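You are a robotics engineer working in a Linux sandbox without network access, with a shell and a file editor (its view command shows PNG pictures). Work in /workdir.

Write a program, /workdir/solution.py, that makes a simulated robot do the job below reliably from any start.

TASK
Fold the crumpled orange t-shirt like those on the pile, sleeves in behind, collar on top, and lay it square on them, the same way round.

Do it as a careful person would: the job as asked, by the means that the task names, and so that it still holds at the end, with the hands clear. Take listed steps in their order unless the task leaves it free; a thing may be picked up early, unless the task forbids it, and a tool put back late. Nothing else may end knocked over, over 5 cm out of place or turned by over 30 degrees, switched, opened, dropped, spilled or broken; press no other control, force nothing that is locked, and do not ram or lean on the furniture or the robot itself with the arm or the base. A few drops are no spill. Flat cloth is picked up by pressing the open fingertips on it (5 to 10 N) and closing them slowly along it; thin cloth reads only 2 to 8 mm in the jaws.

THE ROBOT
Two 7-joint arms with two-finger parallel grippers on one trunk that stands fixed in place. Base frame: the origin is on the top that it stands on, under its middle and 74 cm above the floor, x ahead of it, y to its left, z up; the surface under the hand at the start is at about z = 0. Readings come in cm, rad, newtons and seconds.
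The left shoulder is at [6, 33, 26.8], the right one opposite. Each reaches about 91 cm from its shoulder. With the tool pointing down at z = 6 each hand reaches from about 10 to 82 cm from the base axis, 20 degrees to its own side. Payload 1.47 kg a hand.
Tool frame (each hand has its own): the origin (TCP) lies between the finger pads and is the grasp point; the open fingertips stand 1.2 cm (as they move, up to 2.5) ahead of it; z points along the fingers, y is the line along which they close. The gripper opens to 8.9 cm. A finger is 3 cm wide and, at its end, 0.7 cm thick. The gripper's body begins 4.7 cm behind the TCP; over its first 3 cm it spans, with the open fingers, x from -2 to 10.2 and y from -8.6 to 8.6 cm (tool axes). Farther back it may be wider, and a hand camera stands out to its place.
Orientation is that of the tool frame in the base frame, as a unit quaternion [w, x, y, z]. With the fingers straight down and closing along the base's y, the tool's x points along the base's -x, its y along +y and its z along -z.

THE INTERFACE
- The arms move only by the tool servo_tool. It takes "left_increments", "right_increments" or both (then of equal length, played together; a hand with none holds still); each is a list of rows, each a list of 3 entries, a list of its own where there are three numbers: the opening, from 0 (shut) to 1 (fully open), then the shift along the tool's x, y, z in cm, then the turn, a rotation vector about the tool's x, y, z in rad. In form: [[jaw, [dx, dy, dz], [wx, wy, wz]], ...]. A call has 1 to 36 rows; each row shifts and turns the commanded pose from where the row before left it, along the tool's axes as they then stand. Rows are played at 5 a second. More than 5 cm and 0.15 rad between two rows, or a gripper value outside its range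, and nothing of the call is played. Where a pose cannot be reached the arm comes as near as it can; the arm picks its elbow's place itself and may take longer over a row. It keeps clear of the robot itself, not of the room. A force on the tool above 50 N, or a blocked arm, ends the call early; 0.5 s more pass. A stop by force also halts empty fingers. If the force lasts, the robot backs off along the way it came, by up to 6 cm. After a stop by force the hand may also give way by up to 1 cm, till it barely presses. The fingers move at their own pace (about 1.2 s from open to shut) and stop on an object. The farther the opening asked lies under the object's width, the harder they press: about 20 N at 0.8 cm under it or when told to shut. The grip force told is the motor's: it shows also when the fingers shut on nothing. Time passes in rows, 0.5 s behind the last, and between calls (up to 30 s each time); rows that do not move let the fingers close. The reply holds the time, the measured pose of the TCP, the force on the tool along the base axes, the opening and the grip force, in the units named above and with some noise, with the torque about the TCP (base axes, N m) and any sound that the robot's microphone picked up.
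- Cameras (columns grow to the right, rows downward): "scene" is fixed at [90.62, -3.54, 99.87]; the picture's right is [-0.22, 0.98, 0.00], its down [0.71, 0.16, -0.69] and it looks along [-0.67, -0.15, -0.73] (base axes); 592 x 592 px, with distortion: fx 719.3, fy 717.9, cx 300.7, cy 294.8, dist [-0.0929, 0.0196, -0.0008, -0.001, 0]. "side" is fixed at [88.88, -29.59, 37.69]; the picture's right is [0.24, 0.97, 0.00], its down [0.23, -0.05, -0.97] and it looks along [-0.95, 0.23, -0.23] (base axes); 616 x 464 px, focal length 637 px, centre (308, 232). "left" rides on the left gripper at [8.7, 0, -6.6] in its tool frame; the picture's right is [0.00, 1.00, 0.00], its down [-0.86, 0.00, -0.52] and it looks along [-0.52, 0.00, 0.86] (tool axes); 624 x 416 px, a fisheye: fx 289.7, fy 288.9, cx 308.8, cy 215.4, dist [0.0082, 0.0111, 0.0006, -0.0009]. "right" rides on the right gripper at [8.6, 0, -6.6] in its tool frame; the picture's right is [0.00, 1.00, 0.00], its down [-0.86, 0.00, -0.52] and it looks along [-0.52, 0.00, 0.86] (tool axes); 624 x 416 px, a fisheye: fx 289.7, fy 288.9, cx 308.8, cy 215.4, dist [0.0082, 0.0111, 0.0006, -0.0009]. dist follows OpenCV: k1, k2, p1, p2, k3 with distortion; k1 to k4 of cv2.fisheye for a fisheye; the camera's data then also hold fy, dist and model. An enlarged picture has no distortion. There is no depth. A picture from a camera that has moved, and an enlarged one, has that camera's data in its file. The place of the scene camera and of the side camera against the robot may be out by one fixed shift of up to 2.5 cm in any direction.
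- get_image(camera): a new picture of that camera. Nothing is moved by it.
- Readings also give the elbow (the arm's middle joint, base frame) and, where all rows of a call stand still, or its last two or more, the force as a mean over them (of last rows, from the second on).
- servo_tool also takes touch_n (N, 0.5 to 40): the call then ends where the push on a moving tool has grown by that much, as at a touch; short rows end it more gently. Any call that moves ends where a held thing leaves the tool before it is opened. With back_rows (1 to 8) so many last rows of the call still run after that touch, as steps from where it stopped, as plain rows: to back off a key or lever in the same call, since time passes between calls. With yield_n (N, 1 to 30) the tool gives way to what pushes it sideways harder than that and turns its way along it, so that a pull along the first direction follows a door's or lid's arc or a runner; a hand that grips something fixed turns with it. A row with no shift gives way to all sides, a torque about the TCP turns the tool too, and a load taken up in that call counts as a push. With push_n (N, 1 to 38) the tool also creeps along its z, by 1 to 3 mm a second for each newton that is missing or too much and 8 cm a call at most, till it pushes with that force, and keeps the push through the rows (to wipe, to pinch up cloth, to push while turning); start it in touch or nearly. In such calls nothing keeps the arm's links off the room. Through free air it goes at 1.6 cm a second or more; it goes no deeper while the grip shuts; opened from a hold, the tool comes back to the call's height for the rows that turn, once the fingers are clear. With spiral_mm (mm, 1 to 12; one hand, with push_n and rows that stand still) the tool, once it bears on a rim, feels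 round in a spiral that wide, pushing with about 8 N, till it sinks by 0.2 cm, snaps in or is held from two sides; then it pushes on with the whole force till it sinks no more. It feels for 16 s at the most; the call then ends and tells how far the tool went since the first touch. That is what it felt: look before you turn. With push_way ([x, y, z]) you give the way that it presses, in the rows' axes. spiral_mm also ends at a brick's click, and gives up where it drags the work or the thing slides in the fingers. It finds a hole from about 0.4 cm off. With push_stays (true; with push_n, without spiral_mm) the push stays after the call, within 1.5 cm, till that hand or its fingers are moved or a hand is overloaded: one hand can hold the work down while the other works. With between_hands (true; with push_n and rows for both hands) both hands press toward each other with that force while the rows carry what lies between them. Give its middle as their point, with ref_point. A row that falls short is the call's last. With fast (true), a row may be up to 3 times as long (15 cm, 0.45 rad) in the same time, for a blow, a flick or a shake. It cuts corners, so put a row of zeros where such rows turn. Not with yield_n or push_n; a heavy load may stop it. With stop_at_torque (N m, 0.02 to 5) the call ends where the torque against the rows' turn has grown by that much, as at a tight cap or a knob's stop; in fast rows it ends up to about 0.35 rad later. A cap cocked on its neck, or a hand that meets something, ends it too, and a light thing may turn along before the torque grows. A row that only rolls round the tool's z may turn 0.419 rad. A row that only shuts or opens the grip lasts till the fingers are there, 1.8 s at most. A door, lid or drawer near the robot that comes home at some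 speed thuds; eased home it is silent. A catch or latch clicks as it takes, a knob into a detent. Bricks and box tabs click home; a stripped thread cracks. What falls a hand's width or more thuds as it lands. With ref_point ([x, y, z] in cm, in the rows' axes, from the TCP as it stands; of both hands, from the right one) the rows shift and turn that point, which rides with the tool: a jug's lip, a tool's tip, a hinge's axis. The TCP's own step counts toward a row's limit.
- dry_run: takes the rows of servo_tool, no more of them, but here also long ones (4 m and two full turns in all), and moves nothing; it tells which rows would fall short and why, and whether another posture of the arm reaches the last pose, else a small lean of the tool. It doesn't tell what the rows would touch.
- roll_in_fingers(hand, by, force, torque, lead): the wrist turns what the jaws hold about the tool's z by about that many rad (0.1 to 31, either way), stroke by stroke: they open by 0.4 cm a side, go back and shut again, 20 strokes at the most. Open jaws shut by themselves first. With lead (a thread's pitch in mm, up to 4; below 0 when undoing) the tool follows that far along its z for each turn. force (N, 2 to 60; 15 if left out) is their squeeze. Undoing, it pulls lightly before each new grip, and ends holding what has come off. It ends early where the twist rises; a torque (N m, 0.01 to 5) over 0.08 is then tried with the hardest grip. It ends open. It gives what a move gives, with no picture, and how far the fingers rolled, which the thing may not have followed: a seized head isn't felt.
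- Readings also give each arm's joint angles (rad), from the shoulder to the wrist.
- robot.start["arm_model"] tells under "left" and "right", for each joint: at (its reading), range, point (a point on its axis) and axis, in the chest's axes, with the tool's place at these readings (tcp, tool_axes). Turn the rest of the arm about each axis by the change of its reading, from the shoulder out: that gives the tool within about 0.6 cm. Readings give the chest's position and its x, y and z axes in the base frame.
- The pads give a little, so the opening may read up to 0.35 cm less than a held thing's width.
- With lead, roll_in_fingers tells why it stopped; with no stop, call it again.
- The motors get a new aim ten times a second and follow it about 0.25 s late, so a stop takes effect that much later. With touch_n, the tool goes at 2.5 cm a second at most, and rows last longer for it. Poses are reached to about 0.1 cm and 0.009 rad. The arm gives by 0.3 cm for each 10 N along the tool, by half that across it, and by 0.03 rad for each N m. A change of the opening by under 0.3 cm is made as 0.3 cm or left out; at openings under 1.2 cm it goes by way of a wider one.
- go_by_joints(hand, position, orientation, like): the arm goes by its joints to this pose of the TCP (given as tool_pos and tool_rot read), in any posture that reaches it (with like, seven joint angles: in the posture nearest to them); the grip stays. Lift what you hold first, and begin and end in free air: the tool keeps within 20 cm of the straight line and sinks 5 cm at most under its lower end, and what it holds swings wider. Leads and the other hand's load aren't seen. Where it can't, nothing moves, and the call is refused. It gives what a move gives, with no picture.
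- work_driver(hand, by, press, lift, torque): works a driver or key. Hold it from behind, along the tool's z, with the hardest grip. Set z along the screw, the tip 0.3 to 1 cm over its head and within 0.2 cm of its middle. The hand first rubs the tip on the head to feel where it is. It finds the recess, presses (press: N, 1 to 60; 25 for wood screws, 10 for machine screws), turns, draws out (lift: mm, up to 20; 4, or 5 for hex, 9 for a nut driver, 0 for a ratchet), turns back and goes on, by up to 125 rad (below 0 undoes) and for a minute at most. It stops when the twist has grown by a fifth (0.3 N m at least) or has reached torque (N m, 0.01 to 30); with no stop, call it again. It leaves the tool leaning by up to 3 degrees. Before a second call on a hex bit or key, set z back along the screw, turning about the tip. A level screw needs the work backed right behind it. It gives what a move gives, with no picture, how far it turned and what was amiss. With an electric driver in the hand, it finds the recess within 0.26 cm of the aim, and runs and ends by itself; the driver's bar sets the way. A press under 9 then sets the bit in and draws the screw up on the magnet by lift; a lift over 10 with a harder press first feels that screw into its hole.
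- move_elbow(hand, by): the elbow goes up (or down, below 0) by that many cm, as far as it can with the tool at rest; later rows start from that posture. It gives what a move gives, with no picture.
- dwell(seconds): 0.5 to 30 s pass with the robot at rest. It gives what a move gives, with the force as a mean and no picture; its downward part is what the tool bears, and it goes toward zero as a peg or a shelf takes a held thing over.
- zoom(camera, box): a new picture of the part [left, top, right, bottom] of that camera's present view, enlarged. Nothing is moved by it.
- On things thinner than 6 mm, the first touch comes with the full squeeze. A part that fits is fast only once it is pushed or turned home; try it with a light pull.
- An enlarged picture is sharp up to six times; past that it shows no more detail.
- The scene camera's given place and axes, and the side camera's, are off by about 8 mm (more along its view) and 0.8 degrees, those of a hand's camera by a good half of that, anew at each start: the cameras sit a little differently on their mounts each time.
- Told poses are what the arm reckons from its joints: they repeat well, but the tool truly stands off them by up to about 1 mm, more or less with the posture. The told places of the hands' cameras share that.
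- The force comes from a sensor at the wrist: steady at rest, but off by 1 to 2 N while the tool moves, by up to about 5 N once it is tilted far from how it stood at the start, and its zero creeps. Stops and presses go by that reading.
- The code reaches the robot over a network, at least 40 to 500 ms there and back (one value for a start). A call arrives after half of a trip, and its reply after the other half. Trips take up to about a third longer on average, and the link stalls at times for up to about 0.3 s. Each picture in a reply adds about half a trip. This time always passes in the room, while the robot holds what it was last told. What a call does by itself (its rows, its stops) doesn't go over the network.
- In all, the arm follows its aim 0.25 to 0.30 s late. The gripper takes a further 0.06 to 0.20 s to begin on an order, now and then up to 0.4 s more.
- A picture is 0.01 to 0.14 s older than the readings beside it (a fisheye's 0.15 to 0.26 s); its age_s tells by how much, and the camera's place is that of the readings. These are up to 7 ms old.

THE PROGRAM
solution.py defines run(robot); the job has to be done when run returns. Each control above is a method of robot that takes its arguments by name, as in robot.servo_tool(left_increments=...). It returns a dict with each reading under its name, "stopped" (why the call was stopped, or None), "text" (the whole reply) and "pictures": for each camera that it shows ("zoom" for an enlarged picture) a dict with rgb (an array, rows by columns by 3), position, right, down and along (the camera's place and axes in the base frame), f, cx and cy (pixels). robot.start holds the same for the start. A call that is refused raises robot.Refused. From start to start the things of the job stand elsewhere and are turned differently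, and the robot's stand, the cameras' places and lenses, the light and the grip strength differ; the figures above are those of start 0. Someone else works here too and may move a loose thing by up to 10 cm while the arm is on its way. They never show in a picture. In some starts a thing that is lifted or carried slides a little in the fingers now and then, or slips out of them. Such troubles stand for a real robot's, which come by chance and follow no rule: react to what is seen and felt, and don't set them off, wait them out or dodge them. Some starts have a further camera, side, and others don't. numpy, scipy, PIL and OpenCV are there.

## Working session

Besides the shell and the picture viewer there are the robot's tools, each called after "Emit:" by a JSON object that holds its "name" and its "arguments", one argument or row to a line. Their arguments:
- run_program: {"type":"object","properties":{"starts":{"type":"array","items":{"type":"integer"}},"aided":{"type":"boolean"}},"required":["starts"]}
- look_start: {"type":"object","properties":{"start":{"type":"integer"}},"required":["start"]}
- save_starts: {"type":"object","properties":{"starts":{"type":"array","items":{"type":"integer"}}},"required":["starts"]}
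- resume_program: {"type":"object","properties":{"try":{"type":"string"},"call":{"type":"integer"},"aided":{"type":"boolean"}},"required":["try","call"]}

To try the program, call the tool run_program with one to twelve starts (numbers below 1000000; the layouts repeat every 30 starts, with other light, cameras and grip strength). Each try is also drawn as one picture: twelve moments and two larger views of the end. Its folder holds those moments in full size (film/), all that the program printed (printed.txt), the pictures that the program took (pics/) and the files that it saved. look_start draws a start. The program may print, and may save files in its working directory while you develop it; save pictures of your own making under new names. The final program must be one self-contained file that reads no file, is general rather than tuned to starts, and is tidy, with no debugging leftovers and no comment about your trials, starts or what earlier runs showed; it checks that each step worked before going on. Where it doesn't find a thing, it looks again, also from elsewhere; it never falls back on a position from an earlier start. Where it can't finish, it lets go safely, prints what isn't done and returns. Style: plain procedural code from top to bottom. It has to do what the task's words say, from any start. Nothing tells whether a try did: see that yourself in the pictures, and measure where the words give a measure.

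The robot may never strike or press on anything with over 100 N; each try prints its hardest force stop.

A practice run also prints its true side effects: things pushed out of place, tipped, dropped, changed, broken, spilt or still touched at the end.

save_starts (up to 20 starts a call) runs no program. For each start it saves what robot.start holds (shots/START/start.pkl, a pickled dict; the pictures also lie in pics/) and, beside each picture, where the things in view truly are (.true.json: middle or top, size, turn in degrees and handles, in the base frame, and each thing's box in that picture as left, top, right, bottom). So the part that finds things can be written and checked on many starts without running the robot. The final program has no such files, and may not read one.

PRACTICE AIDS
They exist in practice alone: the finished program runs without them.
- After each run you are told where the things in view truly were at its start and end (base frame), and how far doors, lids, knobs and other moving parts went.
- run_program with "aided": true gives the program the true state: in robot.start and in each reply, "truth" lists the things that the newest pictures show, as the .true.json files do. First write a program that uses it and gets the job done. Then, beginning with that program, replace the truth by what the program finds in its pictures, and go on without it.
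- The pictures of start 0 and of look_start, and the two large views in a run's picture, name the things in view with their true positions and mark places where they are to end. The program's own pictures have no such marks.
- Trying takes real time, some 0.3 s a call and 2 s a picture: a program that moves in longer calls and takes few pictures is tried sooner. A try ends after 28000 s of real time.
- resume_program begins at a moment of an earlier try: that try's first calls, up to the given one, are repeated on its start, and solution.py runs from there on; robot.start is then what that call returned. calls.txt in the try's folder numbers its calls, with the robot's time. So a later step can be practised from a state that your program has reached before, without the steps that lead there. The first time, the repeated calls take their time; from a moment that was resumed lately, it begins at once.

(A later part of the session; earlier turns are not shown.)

```bash
cd /workdir; cat dev/p1_motion.py
```

```text
import numpy as np
import cv2
from scipy import ndimage
from scipy.spatial import cKDTree
from scipy.spatial.transform import Rotation as Rot

# A pose is [x, y, z, yaw, lean x, lean y, jaw] in cm and degrees; x, y and z are those of the shut
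# fingertips. With no lean the fingers point straight down; the lean is the way that the wrist tips
# over. Yaw is not wrapped.
HANDS = ("left", "right")
SIDE = {"left": 1, "right": -1}
FINGERTIPS = np.array([0, 0, 2.45])  # in the tool frame, with the jaws half shut or more
FULL_OPENING = 8.9
FINGERS_DOWN = np.diag([-1.0, 1.0, -1.0])
# Balls that cover an arm which stands straight up: link, place from the shoulder, radius.
ARM_BALLS = np.array([
    (0, 0, 0, -24, 6), (0, 0, 0, -18, 4.8), (0, 0, 0, -12, 4.8), (1, 0, -1, -5, 5), (1, 0, -2, 0, 5),
    (2, 0, 8, 0, 5), (2, 0, 8, 8, 5), (2, 0, 2, 13, 5), (3, 0, 0, 19, 5), (3, 3, -4, 25, 5),
    (3, 5.2, -5, 29.3, 5), (4, 5.2, 5, 29.3, 5), (4, 2, 7, 35, 5), (4, -2.5, 7, 40, 4.5),
    (4, -2.5, 0, 42, 4.8), (5, -2.5, -1, 49, 4.6), (5, -2.5, -5, 56, 4), (5, -2.5, -6.5, 63.6, 4.2),
    (6, -2.5, 1, 63.6, 4.6), (6, -10.1, 0, 62, 4.6), (6, -10.1, 0, 68, 4.4)])
# Balls that cover a gripper, in the tool frame: place, shift along y when fully open, radius.
HAND_BALLS = np.array([
    (0, 0, -14, 0, 4.5), (0, 2.5, -9, 0, 4), (0, -2.5, -9, 0, 4), (-4.5, 0, -9, 0, 2.6), (5, 0, -10, 0, 2),
    (8.7, 0, -7.5, 0, 2.4), (0, 3, -4, 3.8, 1.8), (0, -3, -4, -3.8, 1.8), (0, 0.5, 0, 4.4, 1.5),
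    (0, -0.5, 0, -4.4, 1.5)])
RADII = np.r_[ARM_BALLS[:, 4], HAND_BALLS[:, 4]]
MAST = np.array([(0, 0, 1, 4.8), (1, 0, 9, 4), (-5, 0, 9, 3.5)] + [(-0.1 * z, 0, z, 2.5) for z in range(14, 95, 4)])
ROOM = 3.0  # cm that a route should leave to all obstacles

W = {}  # what is known at present: the robot, its last readings, the room


def learn_arms(start):
    """Works out each arm's joint axes in the posture where all joints read zero."""
    W["arm"] = {}
    for hand in HANDS:
        model = start["arm_model"][hand]
        axes = np.array(model["axis"], float)
        arm = {"axes": axes / np.linalg.norm(axes, axis=1, keepdims=True), "range": np.array(model["range"]),
               "points": np.array(model["point"]) + start["chest position"]}
        turns, shifts = link_frames(arm, -np.array(model["at"])[None])
        turns, shifts = turns[0], shifts[0]
        arm["points"] = np.einsum("kij,kj->ki", turns[:7], arm["points"]) + shifts[:7]
        arm["axes"] = np.einsum("kij,kj->ki", turns[:7], arm["axes"])
        arm["tcp"] = turns[7] @ (np.array(model["tcp"]) + start["chest position"]) + shifts[7]
        arm["tool"] = turns[7] @ np.array(model["tool_axes"]).T
        arm["tips"] = arm["tcp"] + arm["tool"] @ FINGERTIPS
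        W["arm"][hand] = arm


def link_frames(arm, q):
    """The turn and shift of every link for each row of joint angles."""
    turns, shifts = [np.tile(np.eye(3), (len(q), 1, 1))], [np.zeros((len(q), 3))]
    for k in range(7):
        cross = np.cross(np.eye(3), arm["axes"][k])
        angle = q[:, k, None, None]
        turn = np.eye(3) + np.sin(angle) * cross + (1 - np.cos(angle)) * (cross @ cross)
        shifts.append(shifts[-1] + np.einsum("nij,nj->ni", turns[-1], arm["points"][k] - turn @ arm["points"][k]))
        turns.append(turns[-1] @ turn)
    return np.stack(turns, 1), np.stack(shifts, 1)


def orientation(poses):
    poses = np.atleast_2d(poses)
    lean = np.radians(np.c_[-poses[:, 5], poses[:, 4], np.zeros(len(poses))])
    return Rot.from_rotvec(lean) * Rot.from_euler("z", poses[:, 3], degrees=True) * Rot.from_matrix(FINGERS_DOWN)


def tool_turn(hand):
    return Rot.from_quat(np.roll(W["now"][hand + "_tool_rot"], -1))


def joints(hand):
    return np.array(W["now"][hand + "_joint angles"], float)


def foot(hand):
    return W["arm"][hand]["points"][0, :2]


def pose_of(hand):
    """The measured pose, with the yaw counted on as far as the last joint is wound."""
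    turn = tool_turn(hand)
    place = W["now"][hand + "_tool_pos"] + turn.apply(FINGERTIPS)
    up = turn.apply([0, 0, -1])
    lean = up[:2] / max(np.hypot(*up[:2]), 1e-9) * np.degrees(np.arccos(np.clip(up[2], -1, 1)))
    across = Rot.from_rotvec(np.radians([lean[1], -lean[0], 0])).apply(turn.apply([0, 1, 0]))
    yaw = np.degrees(np.arctan2(-across[0], across[1]))
    reach = place[:2] + 27 * up[:2] - foot(hand)
    wound = np.degrees(np.arctan2(reach[1], reach[0]) + SIDE[hand] * joints(hand)[6]) + 180
    return np.r_[place, yaw + 360 * round((wound - yaw) / 360), lean, W["jaw"][hand]]


def follow(hand, q, paths):
    """Joint angles along each path as the servo picks them, and how far it misses each pose."""
    arm, q = W["arm"][hand], np.tile(q, (len(paths), 1))
    aims = orientation(paths.reshape(-1, 7)).as_matrix().reshape(*paths.shape[:2], 3, 3)
    turns, shifts = link_frames(arm, q)
    tips = turns[:, 7] @ arm["tips"] + shifts[:, 7]
    angles, misses = [], []
    for k in range(paths.shape[1]):
        for share in (1 / 3, 1 / 2, 1, 1):
            axes = np.einsum("nkij,kj->nki", turns[:, :7], arm["axes"])
            points = np.einsum("nkij,kj->nki", turns[:, :7], arm["points"]) + shifts[:, :7]
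            twist = Rot.from_matrix(aims[:, k] @ (turns[:, 7] @ arm["tool"]).transpose(0, 2, 1)).as_rotvec()
            error = share * np.c_[(paths[:, k, :3] - tips) / 100, twist]
            jacobian = np.concatenate([np.cross(axes, tips[:, None] - points) / 100, axes], 2)
            gram = jacobian.transpose(0, 2, 1) @ jacobian + 1e-4 * np.eye(6)
            q = q + np.clip(jacobian @ np.linalg.solve(gram, error[..., None]), -0.5, 0.5)[..., 0]
            turns, shifts = link_frames(arm, q)
            tips = turns[:, 7] @ arm["tips"] + shifts[:, 7]
        angles.append(q)
        misses.append(np.linalg.norm(paths[:, k, :3] - tips, axis=1))
    return np.stack(angles, 1), np.stack(misses, 1)


def balls(hand, q, jaw):
    """The centres of the balls that cover arm and gripper, for each row of joint angles."""
    arm = W["arm"][hand]
    turns, shifts = link_frames(arm, q)
    link = np.r_[ARM_BALLS[:, 0], np.full(len(HAND_BALLS), 7)].astype(int)
    local = HAND_BALLS[:, :3] + jaw[:, None, None] * np.outer(HAND_BALLS[:, 3], [0, 1, 0])
    rest = np.concatenate([np.tile(ARM_BALLS[:, 1:4] + arm["points"][0], (len(q), 1, 1)),
                           local @ arm["tool"].T + arm["tcp"]], 1)
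    return np.einsum("nkij,nkj->nki", turns[:, link], rest) + shifts[:, link]


def gaps(a, a_radii, b, b_radii):
    """The least gap between two sets of balls."""
    squares = (a * a).sum(-1)[..., :, None] + (b * b).sum(-1)[..., None, :] - 2 * a @ np.swapaxes(b, -1, -2)
    return (np.sqrt(np.maximum(squares, 0)) - a_radii[:, None] - b_radii).min((-1, -2))


def room_for(hand, paths):
    """The balls at each pose of each path, and the room in cm that is left there to each limit and obstacle."""
    q, miss = follow(hand, joints(hand), paths)
    c = balls(hand, q.reshape(-1, 7), paths[..., 6].ravel()).reshape(*q.shape[:2], -1, 3)
    low, high = W["arm"][hand]["range"].T
    return c, np.stack([
        5 - 5 * miss,
        75 - np.linalg.norm(c[..., 19, :] - W["arm"][hand]["points"][0], axis=-1),
        np.minimum(25 * np.minimum(q - low, high - q).min(-1), 0.3 + 8 * q[..., 5]),
        np.minimum(gaps(c[..., 16:, :], RADII[16:], c[..., :8, :], RADII[:8]) - 1.3,
                   gaps(c[..., 21:, :], RADII[21:], c[..., 8:15, :], RADII[8:15])),
        gaps(c[..., 5:, :], RADII[5:], MAST[:, :3], MAST[:, 3]),
        np.minimum(c[..., 0] - RADII - W["walls"][0], W["walls"][1] - c[..., 0] - RADII + 1).min(-1),
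        2 * (c[..., 5:-2, 2] - RADII[5:-2]).min(-1),
        gaps(c[..., 5:-2, :], RADII[5:-2], W["things"][:, :3], W["things"][:, 3]) + 2], -1)


def spread(hand, routes, counts):
    """Fills in the poses between the corners of each route, from where the hand stands."""
    corners = np.concatenate([np.tile(pose_of(hand), (len(routes), 1, 1)), routes], 1)
    return np.concatenate([a[:, None] + (b - a)[:, None] * (np.arange(1, n + 1) / n)[:, None]
                           for a, b, n in zip(corners.transpose(1, 0, 2), routes.transpose(1, 0, 2), counts)], 1)


def leg_rows(routes, step, turn):
    """How many rows each leg of the routes takes at so many cm and degrees a row."""
    counts = 1
    for hand, options in routes.items():
        legs = np.diff(np.concatenate([np.tile(pose_of(hand), (len(options), 1, 1)), options], 1), axis=1)
        need = np.maximum(np.linalg.norm(legs[..., :3], axis=-1) / step, np.linalg.norm(legs[..., 3:6], axis=-1) / turn)
        counts = np.maximum(counts, np.ceil(need.max(0)).astype(int))
    return counts


def leeway(*spans):
    """Ways in which a route may be bent: one for each entry, of each corner, that has a span."""
    spans = np.array(spans, float)
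    return np.array([np.where(np.arange(spans.size) == k, spans.ravel(), 0).reshape(spans.shape)
                     for k in np.flatnonzero(spans)]).reshape(-1, *spans.shape)


def lack(rooms):
    return np.maximum(ROOM - rooms, 0).reshape(len(rooms), -1)


def bend(routes, ways, counts):
    """Bends both hands' routes, as little as it takes, till they leave room. Gives routes, room and their cost."""
    split = len(ways["left"])
    amounts, best = np.zeros(split + len(ways["right"])), None
    for attempt in range(9):
        bent, c, rooms = {}, {}, {}
        for hand, own in zip(HANDS, (amounts[:split], amounts[split:])):
            nudges = own + 0.05 * np.eye(len(own) + 1, len(own), -1)
            bent[hand] = routes[hand] + np.tensordot(nudges, ways[hand], 1)
            c[hand], rooms[hand] = room_for(hand, spread(hand, bent[hand], counts))
        lefts = np.r_[0:split + 1, np.zeros(len(amounts) - split, int)]
        rights = np.r_[np.zeros(split + 1, int), 1:len(amounts) - split + 1]
        apart = gaps(c["left"][lefts], RADII, c["right"][rights], RADII)[..., None] - 0.5
        both = np.concatenate([rooms["left"][lefts], rooms["right"][rights], apart], -1)
        room = both[0].min()
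        cost = 2 * max(ROOM - room, 0) + 0.1 * amounts @ amounts
        if best is None or cost < best[2]:
            best = {hand: bent[hand][0] for hand in HANDS}, room, cost
            W["explain"] = "it%d bend %.1f " % (attempt, amounts @ amounts) + " ".join("%s%s %.1f@%d" % ("LR="[k // 8], "reach stretch joints self mast walls table things".split()[k % 8] if k < 16 else "", both[0, :, k].min(), np.searchsorted(np.cumsum(counts), both[0, :, k].argmin() + 1)) for k in range(17) if both[0, :, k].min() < 2.2)  #DEV
        if room > ROOM - 0.7 or not len(amounts) or room < -25 + 4 * min(attempt, 5):
            break
        lacks = lack(both)
        slopes = (lacks[1:] - lacks[0]) / 0.05
        step = np.linalg.solve(slopes @ slopes.T + 0.6 * np.eye(len(amounts)), slopes @ lacks[0] + 0.2 * amounts)
        amounts = amounts - step / max(1, np.abs(step).max() / 0.8)
    return best


def choose(options):
    """Picks and bends a route for each hand, out of its list of (route, ways to bend it, cost)."""
    routes = {hand: np.array([option[0] for option in options[hand]], float) for hand in HANDS}
    counts = leg_rows(routes, 7, 30)
    c, costs = {}, {}
    for hand in HANDS:
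        c[hand], rooms = room_for(hand, spread(hand, routes[hand], counts))
        costs[hand] = lack(rooms).max(1) + [option[2] for option in options[hand]]
    crowding = np.array([lack(gaps(each, RADII, c["right"], RADII)).max(1) for each in c["left"]])
    totals, best = np.add.outer(costs["left"], costs["right"]) + 0.7 * crowding, None
    for k in np.argsort(totals, axis=None)[:3]:
        picks = {hand: options[hand][i] for hand, i in zip(HANDS, np.unravel_index(k, totals.shape))}
        picked = {hand: np.array(picks[hand][0], float) for hand in HANDS}
        bent, room, cost = bend(picked, {hand: picks[hand][1] for hand in HANDS},
                                leg_rows({hand: picked[hand][None] for hand in HANDS}, 7, 30))
        cost += sum(picks[hand][2] for hand in HANDS)
        if best is None or cost < best["cost"]:
            best = {"routes": bent, "room": room, "cost": cost}
            best["explain"] = W["explain"]  #DEV
        if best["room"] > ROOM - 1.2:
            break
    return best


def move(routes, step=4.6, turn=8.0, rows=1, **options):
    """Plays the hands' routes together, at least `rows` rows to a leg. False if the robot stopped short.

    Where cloth slips out of a hand, that is noted and the routes are played to their end."""
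    routes = {hand: np.array(route, float).reshape(1, -1, 7) for hand, route in routes.items()}
    counts = np.maximum(leg_rows(routes, step, turn), rows)
    paths = {hand: spread(hand, route, counts)[0] for hand, route in routes.items()}
    longest = 3 if options.get("fast") else 1
    done = 0
    while done < counts.sum():
        parts, increments = {hand: path[done:done + 36] for hand, path in paths.items()}, {}
        for hand, part in parts.items():
            turns = Rot.concatenate([tool_turn(hand), orientation(part)])
            places = np.vstack([pose_of(hand)[:3], part[:, :3]]) - turns.apply(FINGERTIPS)
            shifts = turns[:-1].inv().apply(np.diff(places, axis=0))
            twists = (turns[:-1].inv() * turns[1:]).as_rotvec()
            shifts[0] *= min(1, 4.95 * longest / max(np.linalg.norm(shifts[0]), 1e-9))
            twists[0] *= min(1, 0.149 * longest / max(np.linalg.norm(twists[0]), 1e-9))
            increments[hand + "_increments"] = [[float(np.clip(jaw, 0, 1)), s.tolist(), t.tolist()]
                                                for jaw, s, t in zip(part[:, 6], shifts, twists)]
        W["now"] = W["robot"].servo_tool(**increments, **options)
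        why = W["now"]["stopped"]
        off = sum(np.linalg.norm(part[:, :3] - pose_of(hand)[:3], axis=1) for hand, part in parts.items())
        last = int(np.argmin(off)) if why else len(off) - 1
        W["jaw"].update({hand: float(part[last, 6]) for hand, part in parts.items()})
        note_reply(paths)  #DEV
        if why and "left the tool" in why:
            W["slipped"] = True
        elif why or (off[last] > 2.5 and "push_n" not in options):
            return False
        done += last + 1
    return True


def changed(pose, **parts):
    """A copy of the pose with some of xy, z, yaw, lean and jaw replaced."""
    pose = np.array(pose, float)
    for name, where in (("xy", slice(0, 2)), ("z", 2), ("yaw", 3), ("lean", slice(4, 6)), ("jaw", 6)):
        if name in parts:
            pose[where] = parts[name]
    return pose


def heading(degrees):
    return np.array([np.cos(np.radians(degrees)), np.sin(np.radians(degrees))])


def bearing(vector):
    return np.degrees(np.arctan2(vector[1], vector[0]))


def unit(vector):
    return np.asarray(vector, float) / max(np.linalg.norm(vector), 1e-9)


def normal(vector):
    return np.array([-vector[1], vector[0]])
```

```bash
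cd /workdir; cat dev/p2_view.py
```

```text
CELL = 0.25  # cm to a cell of the map of the table; rows run along x, columns along y
MAP_FROM = np.array([-25.0, -80.0])
MAP_SHAPE = (400, 640)
PLACES = MAP_FROM + CELL * np.indices(MAP_SHAPE).transpose(1, 2, 0)
HEM_WIDTH, SLEEVE_SPAN, SHIRT_LENGTH = 33.0, 51.0, 45.2  # of the shirt as it lies flat
FOLDED = (21.3, 23.6)  # about the width and length of a folded shirt
STRIP = 19.4  # between the folds of its sides; it spreads a little as it is folded further
PRINT_MARGINS = (14.5, 10.6, 7.4, 10.6)  # from the middle of its print to the collar, a side, the fold and a side
BODY_ROWS = np.arange(5.0, 20.0, 2)  # distances from the hem at which the body's sides are clear of the sleeves
# The outline of neck and shoulders, across and along the shirt from the middle between the collar's points.
NECK = np.array([(sign * across, along) for sign in (1, -1) for across, along in
                 ((1, -1.3), (3, -1), (5.8, 0), (7.5, -0.9), (9.5, -1.9), (11.5, -2.9), (13.5, -3.9))])


def take_picture(camera):
    reply = W["robot"].get_image(camera=camera)
    W["truth"] = reply.get("truth")  #DEV
    return reply["pictures"][camera]


def top_view(picture, height):
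    """A hand camera's picture as a map of the level at that height, and the cells that it shows."""
    offset = np.dstack([PLACES, np.full(MAP_SHAPE, height)]) - picture["position"]
    x, y, z = offset @ picture["right"], offset @ picture["down"], offset @ picture["along"]
    radius = np.hypot(x, y) + 1e-9
    angle = np.arctan2(radius, z)
    scale = angle * np.polyval(np.r_[picture["dist"][::-1], 1], angle ** 2) / radius
    columns, rows = picture["cx"] + picture["f"] * x * scale, picture["cy"] + picture["fy"] * y * scale
    rgb = np.ascontiguousarray(picture["rgb"])
    view = cv2.remap(rgb, columns.astype(np.float32), rows.astype(np.float32), cv2.INTER_LINEAR)
    seen = (angle < 1.04) & (rows > 1) & (rows < len(rgb) - 2) & (columns > 1) & (columns < rgb.shape[1] - 2)
    view = cv2.GaussianBlur(view.astype(np.float32), (0, 0), 0.7) + 1
    pale = seen & (view[..., 2] > 0.6 * view[..., 0]) & (PLACES[..., 0] < 48)
    bright = view[pale].sum(1) > np.median(view[pale].sum(1))
    return view / np.median(view[pale][bright], axis=0), seen


def orange(view):
    red, green, blue = view.transpose(2, 0, 1)
    return (green < 0.7 * red) & (blue < 0.6 * red) & (red > 0.15)


def depth_in(mask):
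    """How far each cell lies inside the mask, in cm; below zero outside."""
    inside, outside = (cv2.distanceTransform(m.astype(np.uint8), cv2.DIST_L2, 0) for m in (mask, ~mask))
    return CELL * np.where(mask, inside - 0.5, 0.5 - outside)


def value_at(field, places):
    cells = (np.asarray(places, float) - MAP_FROM) / CELL
    return ndimage.map_coordinates(field, np.moveaxis(cells, -1, 0), order=1, mode="nearest")


def blobs(mask, least):
    """The connected parts of a mask that cover at least so many square cm, the largest first."""
    labels, count = ndimage.label(mask)
    areas = np.bincount(labels.ravel(), minlength=count + 1)[1:] * CELL ** 2
    return [labels == k + 1 for k in np.argsort(-areas) if areas[k] >= least]


def box_of(mask, along=None):
    """Middle, direction, width and length of the smallest rectangle round a mask, and how full it is."""
    points = PLACES[mask].astype(np.float32)
    middle, (length, width), angle = cv2.minAreaRect(points)
    way = heading(angle)
    if width > length if along is None else abs(way @ along) < 0.707:
        way, width, length = normal(way), length, width
    if along is not None and way @ along < 0:
        way = -way
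    width, length = width + CELL, length + CELL
    return {"middle": np.array(middle), "along": way, "width": width, "length": length,
            "fill": len(points) * CELL ** 2 / (width * length)}


def beyond_box(box, places):
    """How far places lie outside a rectangle; below zero inside."""
    offset = places - box["middle"]
    return np.maximum(np.abs(offset @ box["along"]) - box["length"] / 2,
                      np.abs(offset @ normal(box["along"])) - box["width"] / 2)


def find_table_end(views):
    """Where the table ends ahead, and whether a board stands there rather than the grey floor lying beyond."""
    x, middle = PLACES[:, 0, 0], np.abs(PLACES[0, :, 1]) < 24
    bare = np.hstack([np.where((view[..., 1:2] < 0.58 * view[..., :1]), 1.0, view)[:, middle] for view, _ in views])
    profile = np.log(np.median(bare, axis=1))
    steps = np.abs(ndimage.gaussian_filter1d(profile, 2, axis=0, order=1)).sum(1) * ((x > 40) & (x < 71))
    end = np.argmax(steps > 0.6 * steps.max())
    end += np.argmax(steps[end:end + 8])
    red, _, blue = np.median(profile[end + 4:end + 16], axis=0)
    return x[end], red - blue > 0.3


def find_print(view, seen, near=None):
    """The rectangle of a whole white print that lies on orange cloth, or None."""
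    cloth = orange(view) & seen
    holes = ndimage.binary_fill_holes(cloth) & ~cloth
    for hole in blobs(holes, 60):
        box = box_of(hole)
        if box["fill"] > 0.82 and box["length"] < 14 and (near is None or np.linalg.norm(box["middle"] - near) < 14):
            return box
    return None


def find_clutter(views):
    """Places round the rims of dark things, such as a basket, that stand on the table near the work."""
    dark = np.all([(view.max(2) < 0.62) & ~ndimage.binary_fill_holes(orange(view)) & seen for view, seen in views], 0)
    dark &= (PLACES[..., 0] > 12) & (PLACES[..., 0] < min(W["end"] - 2, 50)) & (np.abs(PLACES[..., 1]) < 44)
    places = [np.zeros((0, 2))]
    for part in blobs(ndimage.binary_opening(dark, iterations=3), 60):
        low, high = PLACES[part].min(0) + 3, PLACES[part].max(0) - 3
        grid = np.mgrid[low[0]:high[0]:6j, low[1]:high[1]:3j]
        places.append(grid.reshape(2, -1).T)
    return np.vstack(places)


def find_cloth(views):
    """The shirt's silhouette from both hands' views, with its outline and how much of the print shows."""
    fields, weights, holes = [], [], []
    for view, seen in views:
        cloth = orange(view) & seen & (PLACES[..., 0] < W["end"] + (-0.5 if W["board"] else 3))
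        cloth = ndimage.binary_opening(cloth & (beyond_box(W["pile"], PLACES) > 0.6), iterations=1)
        holes.append(ndimage.binary_fill_holes(cloth) & ~cloth & (view[..., 2] > 0.55 * view[..., 0]))
        fields.append(np.clip(depth_in(ndimage.binary_fill_holes(cloth)), -4, 4))
        weights.append(np.clip(depth_in(seen), 0.001, 2))
    field = np.average(fields, axis=0, weights=weights)
    parts = blobs((field > 0) & (beyond_box(W["pile"], PLACES) > 0.6), 60)
    clear = [(part & (beyond_box(W["pile"], PLACES) > 6) & (np.abs(PLACES[..., 1]) < 42)).sum() for part in parts]
    if not parts or max(clear) * CELL ** 2 < 40:
        return None
    mask = ndimage.binary_fill_holes(parts[int(np.argmax(clear))])
    contour = max(cv2.findContours(mask.astype(np.uint8), cv2.RETR_EXTERNAL, cv2.CHAIN_APPROX_NONE)[0], key=len)
    outline = ndimage.gaussian_filter1d(MAP_FROM + CELL * contour[:, 0, ::-1], 1.5, axis=0, mode="wrap")
    normals = np.roll(outline, -3, 0) - np.roll(outline, 3, 0)
    normals = np.c_[normals[:, 1], -normals[:, 0]] / (np.linalg.norm(normals, axis=1, keepdims=True) + 1e-9)
    normals *= np.sign(np.sum((outline - outline.mean(0)) * normals))
    known = depth_in(views[0][1] | views[1][1])
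    real = (value_at(known, outline) > 0.8) & (outline[:, 0] < W["end"] - 0.8)
    return {"mask": mask, "depth": depth_in(mask), "area": mask.sum() * CELL ** 2, "middle": PLACES[mask].mean(0),
            "outline": (outline + 0.5 * CELL * normals)[real],
            "print": min((hole & mask).sum() for hole in holes) * CELL ** 2}


def find_corners(cloth):
    """The silhouette's jutting corners: place, the way into the cloth, and the share of a disc that cloth fills."""
    inside = PLACES[cloth["mask"]][::3]
    tree, corners = cKDTree(inside), []
    shares = 3 * CELL ** 2 * tree.query_ball_point(cloth["outline"], 4.5, return_length=True) / (np.pi * 4.5 ** 2)
    for k in np.argsort(shares):
        tip = cloth["outline"][k]
        if shares[k] < 0.43 and all(np.linalg.norm(tip - other[0]) > 5 for other in corners):
            corners.append((tip, unit(inside[tree.query_ball_point(tip, 4.5)].mean(0) - tip), shares[k]))
    return corners


def edge_along(depth, start, way):
    """How far a silhouette reaches from a place inside it along a direction."""
    steps = np.arange(0, 60, 0.1)
    return steps[np.argmax(value_at(depth, start + steps[:, None] * way) < 0)]


def way_into(cloth, a, b):
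    """The direction square to the line from a to b in which most of the cloth lies."""
    way = normal(unit(a - b))
    return way if (cloth["middle"] - a) @ way > 0 else -way


def find_hems(cloth, corners):
    """Straight edges between two square corners with straight sides, as (misfit, a, b); the likeliest hem comes first."""
    hems, rows, steps = [], np.arange(3, 16), np.arange(20)
    for k, (a, _, a_share) in enumerate(corners):
        for b, _, b_share in corners[:k]:
            width, along = np.linalg.norm(a - b), way_into(cloth, a, b)
            if cloth["area"] < 780 or not 24 < width < 38 or max(a_share, b_share) > 0.4:
                continue
            edge = value_at(cloth["depth"], np.linspace(a, b, len(steps)))
            dent = np.abs(edge - np.polyval(np.polyfit(steps, edge, 2), steps))[2:-2].max()
            sides = value_at(cloth["depth"], np.array([a, b]) + rows[:, None, None] * along)
            slopes, offsets = np.polyfit(rows, sides, 1)
            crook = np.abs(sides - np.outer(rows, slopes) - offsets).mean()
            hems.append((0.7 * np.abs(edge).mean() + 0.8 * dent + 4 * crook + 3 * abs(slopes.sum())
                         + abs(slopes[0] - slopes[1]) + abs(width - HEM_WIDTH) / 8, a, b))
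    log("  hems", [(round(m, 1), a.round().tolist(), b.round().tolist()) for m, a, b in sorted(hems, key=lambda hem: hem[0])[:2]], "corners", [(t.round().tolist(), round(float(s), 2)) for t, _, s in corners])  #DEV
    return sorted((hem for hem in hems if hem[0] < 3.15), key=lambda hem: hem[0])


def side_edges(cloth, shirt, sign, rows):
    """How far the cloth reaches to one side of the shirt's middle line, at some distances from its hem."""
    across = sign * normal(shirt["along"])
    return np.array([edge_along(cloth["depth"], shirt["hem"] + row * shirt["along"], across) for row in rows])


def extent(cloth, origin, way):
    return ((PLACES[cloth["mask"]] - origin) @ way).max()


def find_neck(cloth, shirt):
    """Where the outline of neck and shoulders fits best at the far end of the shirt, and its misfit there."""
    frame, fits = np.array([normal(shirt["along"]), shirt["along"]]), []
    places = shirt["hem"] + np.mgrid[-4:4.1:0.25, 38:49:0.25].reshape(2, -1).T @ frame
    for turn in range(-9, 10, 3):
        way = heading(bearing(shirt["along"]) + turn)
        outlines = places[:, None] + NECK @ np.array([normal(way), way])
        misfits = np.minimum(np.abs(value_at(cloth["depth"], outlines)), 1.2).mean(1) + 0.005 * abs(turn)
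        fits.append((places[np.argmin(misfits)], misfits.min()))
    return min(fits, key=lambda fit: fit[1])


def measure_flat(cloth, a, b):
    """The middle line and size of a shirt that lies flat with its hem from a to b; None if it doesn't lie so."""
    shirt = {"hem": (a + b) / 2, "along": way_into(cloth, a, b)}
    for _ in range(2):
        left, right = (side_edges(cloth, shirt, sign, BODY_ROWS) for sign in (1, -1))
        slope, offset = np.polyfit(BODY_ROWS, (left - right) / 2, 1)
        across = normal(shirt["along"])
        shirt = {"hem": shirt["hem"] + offset * across, "along": unit(shirt["along"] + slope * across)}
    neck, misfit = find_neck(cloth, shirt)
    if misfit < 0.42:
        waist = shirt["hem"] + 10 * shirt["along"]
        shirt = {"hem": waist - 10 * unit(neck - waist), "along": unit(neck - waist)}
    length = extent(cloth, shirt["hem"], shirt["along"])
    body = np.array([side_edges(cloth, shirt, sign, BODY_ROWS) for sign in (1, -1)])
    shoulders = [side_edges(cloth, shirt, sign, [length - 7])[0] for sign in (1, -1)]
    sleeves = [extent(cloth, shirt["hem"], sign * normal(shirt["along"])) for sign in (1, -1)]
    overhangs = extent(cloth, 0, (1, 0)) > W["end"] + 0.5
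    log("  flat? area %d length %.1f neck %.2f %s sleeves %s shoulders %s body %s" % (cloth["area"], length, misfit, neck.round(1), np.round(sleeves, 1), np.round(shoulders, 1), body.round(1).tolist()))  #DEV
    if (cloth["area"] < 1340 or not 40 < length < 49 or misfit > (0.7 if overhangs else 0.5) or min(shoulders) < 14
            or min(sleeves) < 18.3 or np.median(body.sum(0)) < 32 or np.abs(body - 16.8).max() > 2.4):
        return None
    return dict(shirt, length=length, half=np.median(body))


def measure_pile(pictures, near):
    """The pile's rectangle, with `along` toward the collar, its top and its print, from two pictures; or None."""
    marks = [find_print(*top_view(picture, 3), near) for picture in pictures]
    if None in marks:
        return None
    rays = [(picture["position"][:2] - mark["middle"]) / (picture["position"][2] - 3)
            for picture, mark in zip(pictures, marks)]
    rise = (marks[0]["middle"] - marks[1]["middle"]) @ (rays[1] - rays[0]) / np.sum((rays[1] - rays[0]) ** 2)
    mark = (marks[0]["middle"] + marks[1]["middle"] + rise * (rays[0] + rays[1])) / 2
    solid = np.all([ndimage.binary_fill_holes(orange(top_view(picture, 3 + rise)[0])) for picture in pictures], 0)
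    ways = [heading(bearing(marks[0]["along"]) + turn) for turn in (0, 90, 180, 270)]
    reaches = np.array([edge_along(depth_in(solid), mark, way) for way in ways])
    misfits = [np.minimum(np.abs(np.roll(reaches, -k) - PRINT_MARGINS), 4).sum() for k in range(4)]
    along = ways[int(np.argmin(misfits))]
    rough = {"middle": mark + 4.1 * along, "along": along, "width": FOLDED[0], "length": FOLDED[1]}
    parts = blobs(solid & (beyond_box(rough, PLACES) < 4), 300)
    if min(misfits) > 9 or not parts:
        return None
    return dict(box_of(parts[0], along), top=3 + rise, mark=mark, rough=rough)
```

```bash
cd /workdir; cat dev/p3_hands.py
```

```text
LOOK = {"left": np.array([36, 15, 43.5, 0, 16, 0, 1.0]), "right": np.array([36, -15, 43.5, 360, 16, 0, 1.0])}
PARK = {"left": np.array([36, 42, 34, 20, 0, 0, 1.0]), "right": np.array([36, -42, 34, 340, 0, 0, 1.0])}
LOOK_POSTURE = [0.45, -0.1, 0, 1.45, 0.1, 2.0, -2.66]
LEAN_CHANGES = np.mgrid[-50:51:5, -50:51:5].reshape(2, -1).T
# How far the entries of a route's corner may be changed to make room.
FIXED, LEANING, FREE = (0,) * 7, (0, 0, 0, 0, 15, 15, 0), (8, 8, 4, 50, 25, 25, 0)


def upward(leans):
    """The direction from the fingertips to the wrist."""
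    angles = np.radians(np.linalg.norm(leans, axis=-1, keepdims=True))
    return np.concatenate([np.radians(leans) * np.sinc(angles / np.pi), np.cos(angles)], -1)


def easy_lean(hand, tips, lean):
    """The lean nearest to the wanted one that keeps the wrist within reach and off foot, mast and board."""
    leans = np.asarray(lean, float) + LEAN_CHANGES
    wrists = tips + 28.5 * upward(leans)
    reach = wrists - W["arm"][hand]["points"][0]
    strains = [25 - np.hypot(reach[:, 0], reach[:, 1]), np.linalg.norm(reach, axis=1) - 67,
               13 - np.hypot(wrists[:, 0] + 3, wrists[:, 1]), wrists[:, 0] + 10 - W["walls"][1],
               np.linalg.norm(leans, axis=1) - 55]
    return leans[np.argmin(np.linalg.norm(LEAN_CHANGES, axis=1) + 20 * np.maximum(strains, 0).sum(0))]


def raised(pose, by):
    return changed(pose, z=pose[2] + by)


def grip_at(edge, inward, opening, height=0.0, margin=0.5):
    """A pinch across an edge: the outer finger comes down just inside it, the inner one stays put in closing."""
    return {"start": edge + (margin + opening / 2) * inward, "end": edge + (margin + opening) * inward,
            "way": inward, "opening": opening, "height": height, "tilt": np.zeros(2)}


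def scoop_at(edge, inward, opening, height, slant):
    """A grip on the edge of a stack of layers: the inner finger comes down on it, the outer one on the table."""
    grip = grip_at(edge, inward, opening, height, P["scoop margin"] - abs(slant) / 40)
    grip = swivelled(dict(grip, end=grip["end"] - 0.6 * inward), slant)
    return dict(grip, tilt=-min(10 + 15 * height, 24) * grip["way"])


def grip_round(place, way, opening):
    """A pinch that closes evenly on a place."""
    return {"start": place, "end": place, "way": way, "opening": opening, "height": 0.3, "tilt": np.zeros(2)}


def swivelled(grip, angle):
    """The same pinch with its closing direction turned."""
    way = heading(bearing(grip["way"]) + angle)
    return dict(grip, way=way, end=grip["start"] + np.linalg.norm(grip["end"] - grip["start"]) * way)


def station_poses(hand, stations, yaw):
    """Poses with shut jaws for stations [x, y, z, turn from the yaw, wanted lean x, lean y]."""
    return [np.r_[s[:3], yaw + s[3], easy_lean(hand, s[:3], s[4:]), 0] for s in np.array(stations, float)]


def grip_routes(hand, grip, stations):
    """Ways to come down on a grip, shut the jaws and take the cloth through the stations."""
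    carried, options = np.array(station_poses(hand, stations, 0)), []
    for yaw in (bearing(grip["way"]) - 90) % 180 + np.array([-180, 0, 180, 360]):
        if abs(yaw - bearing(grip["start"] - foot(hand)) - 180) > 200:
            continue
        tilt = np.zeros((2, 4 + len(carried), 7))
        tilt[0, 1:4, 4:6], tilt[1, 4:, 3] = 10 * heading(yaw), carried[:, 3] / 20
        ways = np.concatenate([leeway(FREE, LEANING, FIXED, FIXED, *[LEANING] * len(carried)), tilt])
        lean = easy_lean(hand, np.r_[grip["start"], 0], grip["tilt"]) @ heading(yaw) * heading(yaw)
        down = np.r_[grip["start"], grip["height"] + 0.8, yaw, lean, grip["opening"] / FULL_OPENING]
        over, shut = raised(down, 9), changed(down, xy=grip["end"], lean=lean + grip["tilt"], jaw=0)
        between = (pose_of(hand) + over) / 2
        for cost, via in ((0, between), (0.1, changed(between, xy=(36, 22 * SIDE[hand]), z=32, yaw=yaw, lean=0))):
            options.append((np.vstack([via, over, down, shut, carried + [0, 0, 0, yaw, 0, 0, 0]]), ways,
                            cost + lean @ lean / 600))
    return options


def aside_routes(hand, count):
    """Ways for a hand that has nothing to do: staying where it is, or going out of the way."""
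    return [([pose] * count, leeway(*[FIXED] * count), cost) for pose, cost in ((pose_of(hand), 0), (PARK[hand], 0.1))]


def plan(grips, stations, cost=0.0):
    """The best routes for the hands that have a grip; a hand with none keeps out of the way."""
    count = 4 + len(next(iter(stations.values())))
    chosen = choose({hand: grip_routes(hand, grips[hand], stations[hand]) if hand in grips
                     else aside_routes(hand, count) for hand in HANDS})
    log("  plan %s room %.1f cost %.1f" % (list(grips), chosen["room"], chosen["cost"] + cost), chosen["explain"], "tilts", [int(np.hypot(*chosen["routes"][h][2, 4:6])) for h in grips])  #DEV
    return dict(chosen, grips=grips, cost=chosen["cost"] + cost)


def best_plan(tries):
    """The cheapest plan that leaves room, out of tries (cost, grips, stations), or None. Missed grips cost extra."""
    best = None
    tries = [(cost + 3 * sum(hand in grips and np.linalg.norm(grips[hand]["start"] - place) < 3
                             for hand, place in W["missed"]), grips, stations) for cost, grips, stations in tries]
    for cost, grips, stations in sorted(tries, key=lambda each: each[0])[:20]:
        if best and best["cost"] < cost + 1.5:
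            break
        chosen = plan(grips, stations, cost)
        if chosen["room"] > 0.3 and (best is None or chosen["cost"] < best["cost"]):
            best = chosen
    return best


def plan_on(stations):
    """Routes that take the hands, as they stand, through further stations."""
    chosen = choose({hand: [(station_poses(hand, stations[hand], pose_of(hand)[3]),
                             leeway(*[LEANING] * len(stations[hand])), 0)] for hand in HANDS})
    log("  plan on %.1f" % chosen["room"], chosen["explain"])  #DEV
    return chosen


def holding(hand):
    return W["jaw"][hand] < 0.05 and W["now"][hand + "_finger_gap"] > 0.13


def come_down(routes, hands):
    """Sets the open fingertips just over the cloth. False if they don't get there."""
    corner = {hand: 1.5 * np.sin(np.radians(np.hypot(*routes[hand][2, 4:6]))) for hand in hands}
    return (move({hand: routes[hand][:2] for hand in HANDS}, step=9, turn=16, fast=True) and
            move({hand: [raised(routes[hand][2], corner[hand] + by) for by in (1.5, 0)] for hand in hands}, step=4))


def closing_poses(hand, route):
    """Poses that close the jaws along the cloth from where they press on it."""
    down = pose_of(hand)
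    shares = np.linspace(0, 1 - 1.4 / FULL_OPENING / route[2][6], P["closing"] + 1)[1:]
    shift = np.r_[(route[3] - route[2])[:2], 0, 0, 0, 0, -down[6]]
    return [down + share * shift + [0.01 * k, 0, 0, 0, 0, 0, 0] for k, share in enumerate(np.r_[shares, 1, 1, 1], 1)]


def scooping_poses(hand, grip):
    """Poses that keep the inner finger on a stack of layers while the outer one gathers them from the table up."""
    down, poses = pose_of(hand), []
    stack = max(down[2] - 1.5 * np.sin(np.radians(np.hypot(*down[4:6]))) - P["floor"], 0)
    for opening in np.r_[np.linspace(grip["opening"], 1.6, 5), 0, 0, 0]:
        span = max(opening, 1.2)
        tilt = np.arcsin(min(stack / (span + 0.7), 0.42))
        inward = (grip["opening"] - span * np.cos(tilt)) / 2
        poses.append(np.r_[down[:2] + inward * grip["way"], down[2] - span / 2 * np.sin(tilt), down[3],
                           down[4:6] - np.degrees(tilt) * grip["way"], opening / FULL_OPENING])
    return poses


def pinch(chosen):
    """Presses the open fingertips on the cloth and closes them along it. True if all the hands have cloth."""
    routes, hands = chosen["routes"], list(chosen["grips"])
    W["slipped"], stacked = False, chosen["grips"][hands[0]]["tilt"].any()
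    if come_down(routes, hands):
        move({hand: pose_of(hand) for hand in hands}, rows=7 if stacked or routes[hands[0]][2, 2] > 3 else 3, push_n=7)
        if stacked:
            move({hand: scooping_poses(hand, chosen["grips"][hand]) for hand in hands})
        else:
            move({hand: closing_poses(hand, routes[hand]) for hand in hands}, push_n=7)
    empty = [(hand, chosen["grips"][hand]["start"]) for hand in hands if not holding(hand)]
    W["missed"] = W["missed"] + empty if empty else []
    return not empty


def carry(chosen, first=0, last=None, **pace):
    """Takes the cloth through some of the plan's stations, with the leans set anew for the arms' present postures."""
    ahead = {hand: route[4 + first:] for hand, route in chosen["routes"].items()}
    anew = choose({hand: [(route, leeway(*[LEANING if hand in chosen["grips"] else FIXED] * len(route)), 0)]
                   for hand, route in ahead.items()})
    log("  plan carry %.1f" % anew["room"], anew["explain"])  #DEV
    for hand in HANDS:
        ahead[hand][:] = anew["routes"][hand]
    return move({hand: chosen["routes"][hand][4:][first:last] for hand in chosen["grips"]}, **pace)


def let_go(wipes, rise=0.0):
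    """Opens the jaws of some hands and lifts them off the cloth, each stroking its edge flat along a vector."""
    options, steps = {}, ((0.2, 0), (0.45, 0), (0.7, 0.1), (0.9, 0.5), (1, 1.8), (1, 4.5), (1, 8))
    for hand in HANDS:
        here = changed(pose_of(hand), jaw=max(W["jaw"][hand], P["release"]))
        route = [here + np.r_[share * np.asarray(wipes.get(hand, (0, 0))), up + min(2 * share, 1) * rise, 0, 0, 0, 0]
                 for share, up in steps]
        ways = np.zeros((4, len(steps), 7))
        ways[0, :, 0] = ways[1, :, 1] = [0, 0, 0, 0.3, 1, 2, 3]
        ways[2, :, 4] = ways[3, :, 5] = [0, 1, 2, 4, 7, 10, 15]
        options[hand] = [(route, ways, 0)] if hand in wipes else aside_routes(hand, len(steps))[:1]
    chosen = choose(options)
    log("  plan release %.1f" % chosen["room"], chosen["explain"])  #DEV
    move({hand: chosen["routes"][hand] for hand in wipes})


def go_look():
    """Brings both hands to where their cameras overlook the table."""
    for _ in range(3):
        options = {}
        for hand in HANDS:
            here, goal, side = pose_of(hand), LOOK[hand], SIDE[hand]
            middle = (here + goal) / 2
            firsts = [changed((3 * here + goal) / 4, z=max(here[2], 18)), changed(here, xy=(36, 20 * side), z=24, lean=0),
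                      changed(here, xy=(30, 52 * side), z=26, lean=0)]
            seconds = [middle, changed(middle, xy=(36, 20 * side), z=32), changed(goal, xy=(36, 35 * side), z=30)]
            options[hand] = [([a, b, goal], leeway(FREE, FREE, FIXED), 0.1 * (i + j))
                             for i, a in enumerate(firsts) for j, b in enumerate(seconds)]
        chosen = choose(options)
        log("  back %.1f" % chosen["room"], chosen["explain"])  #DEV
        legs = 3 if chosen["room"] > 0 else 1
        if move({hand: chosen["routes"][hand][:legs] for hand in HANDS}, step=9, turn=18, fast=True) and legs == 3:
            break
    for hand in HANDS:
        if abs(joints(hand)[2]) > 0.25 or np.linalg.norm(pose_of(hand) - LOOK[hand]) > 6:
            turn = orientation(LOOK[hand])[0]
            try:
                W["now"] = W["robot"].go_by_joints(
                    hand=hand, position=(LOOK[hand][:3] - turn.apply(FINGERTIPS)).tolist(),
                    orientation=np.roll(turn.as_quat(), 1).tolist(), like=LOOK_POSTURE)
            except W["robot"].Refused:
                pass


def look():
    go_look()
    return [take_picture(hand) for hand in HANDS]


def look_at_pile(near):
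    """Takes two pictures from above a place and measures the pile there; None if there is none."""
    hand, other = HANDS if near[1] > 0 else HANDS[::-1]
    options = []
    for yaw in range(-60, 421, 30):
        way = heading(yaw)
        a, b = (np.r_[near + 6 * way + k * normal(way), 37, yaw, 16 * way, 1] for k in (6, -6))
        via = changed((pose_of(hand) + a) / 2, xy=(36, 0.8 * near[1]))
        options.append(([via, a, b], leeway(FREE, FIXED, FIXED), abs(yaw - pose_of(hand)[3]) / 200))
    chosen = choose({hand: options, other: aside_routes(other, 3)})
    log("  pile look %.1f" % chosen["room"], chosen["explain"], chosen["routes"][hand][1].round())  #DEV
    pictures = []
    for legs in (slice(0, 2), slice(2, 3)):
        routes = {each: chosen["routes"][each][legs] for each in HANDS}
        if chosen["room"] < 0 or not move(routes, step=9, turn=18, fast=True):
            return None
        W["now"] = W["robot"].dwell(seconds=0.5)
        pictures.append(take_picture(hand))
    pile = measure_pile(pictures, near)
    log("pile", pile and {k: np.round(v, 2).tolist() for k, v in pile.items() if k != "rough"})  #DEV
    keep("pile", show(top_view(pictures[0], pile["top"] if pile else 4)[0], near))  #DEV
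    return pile
```

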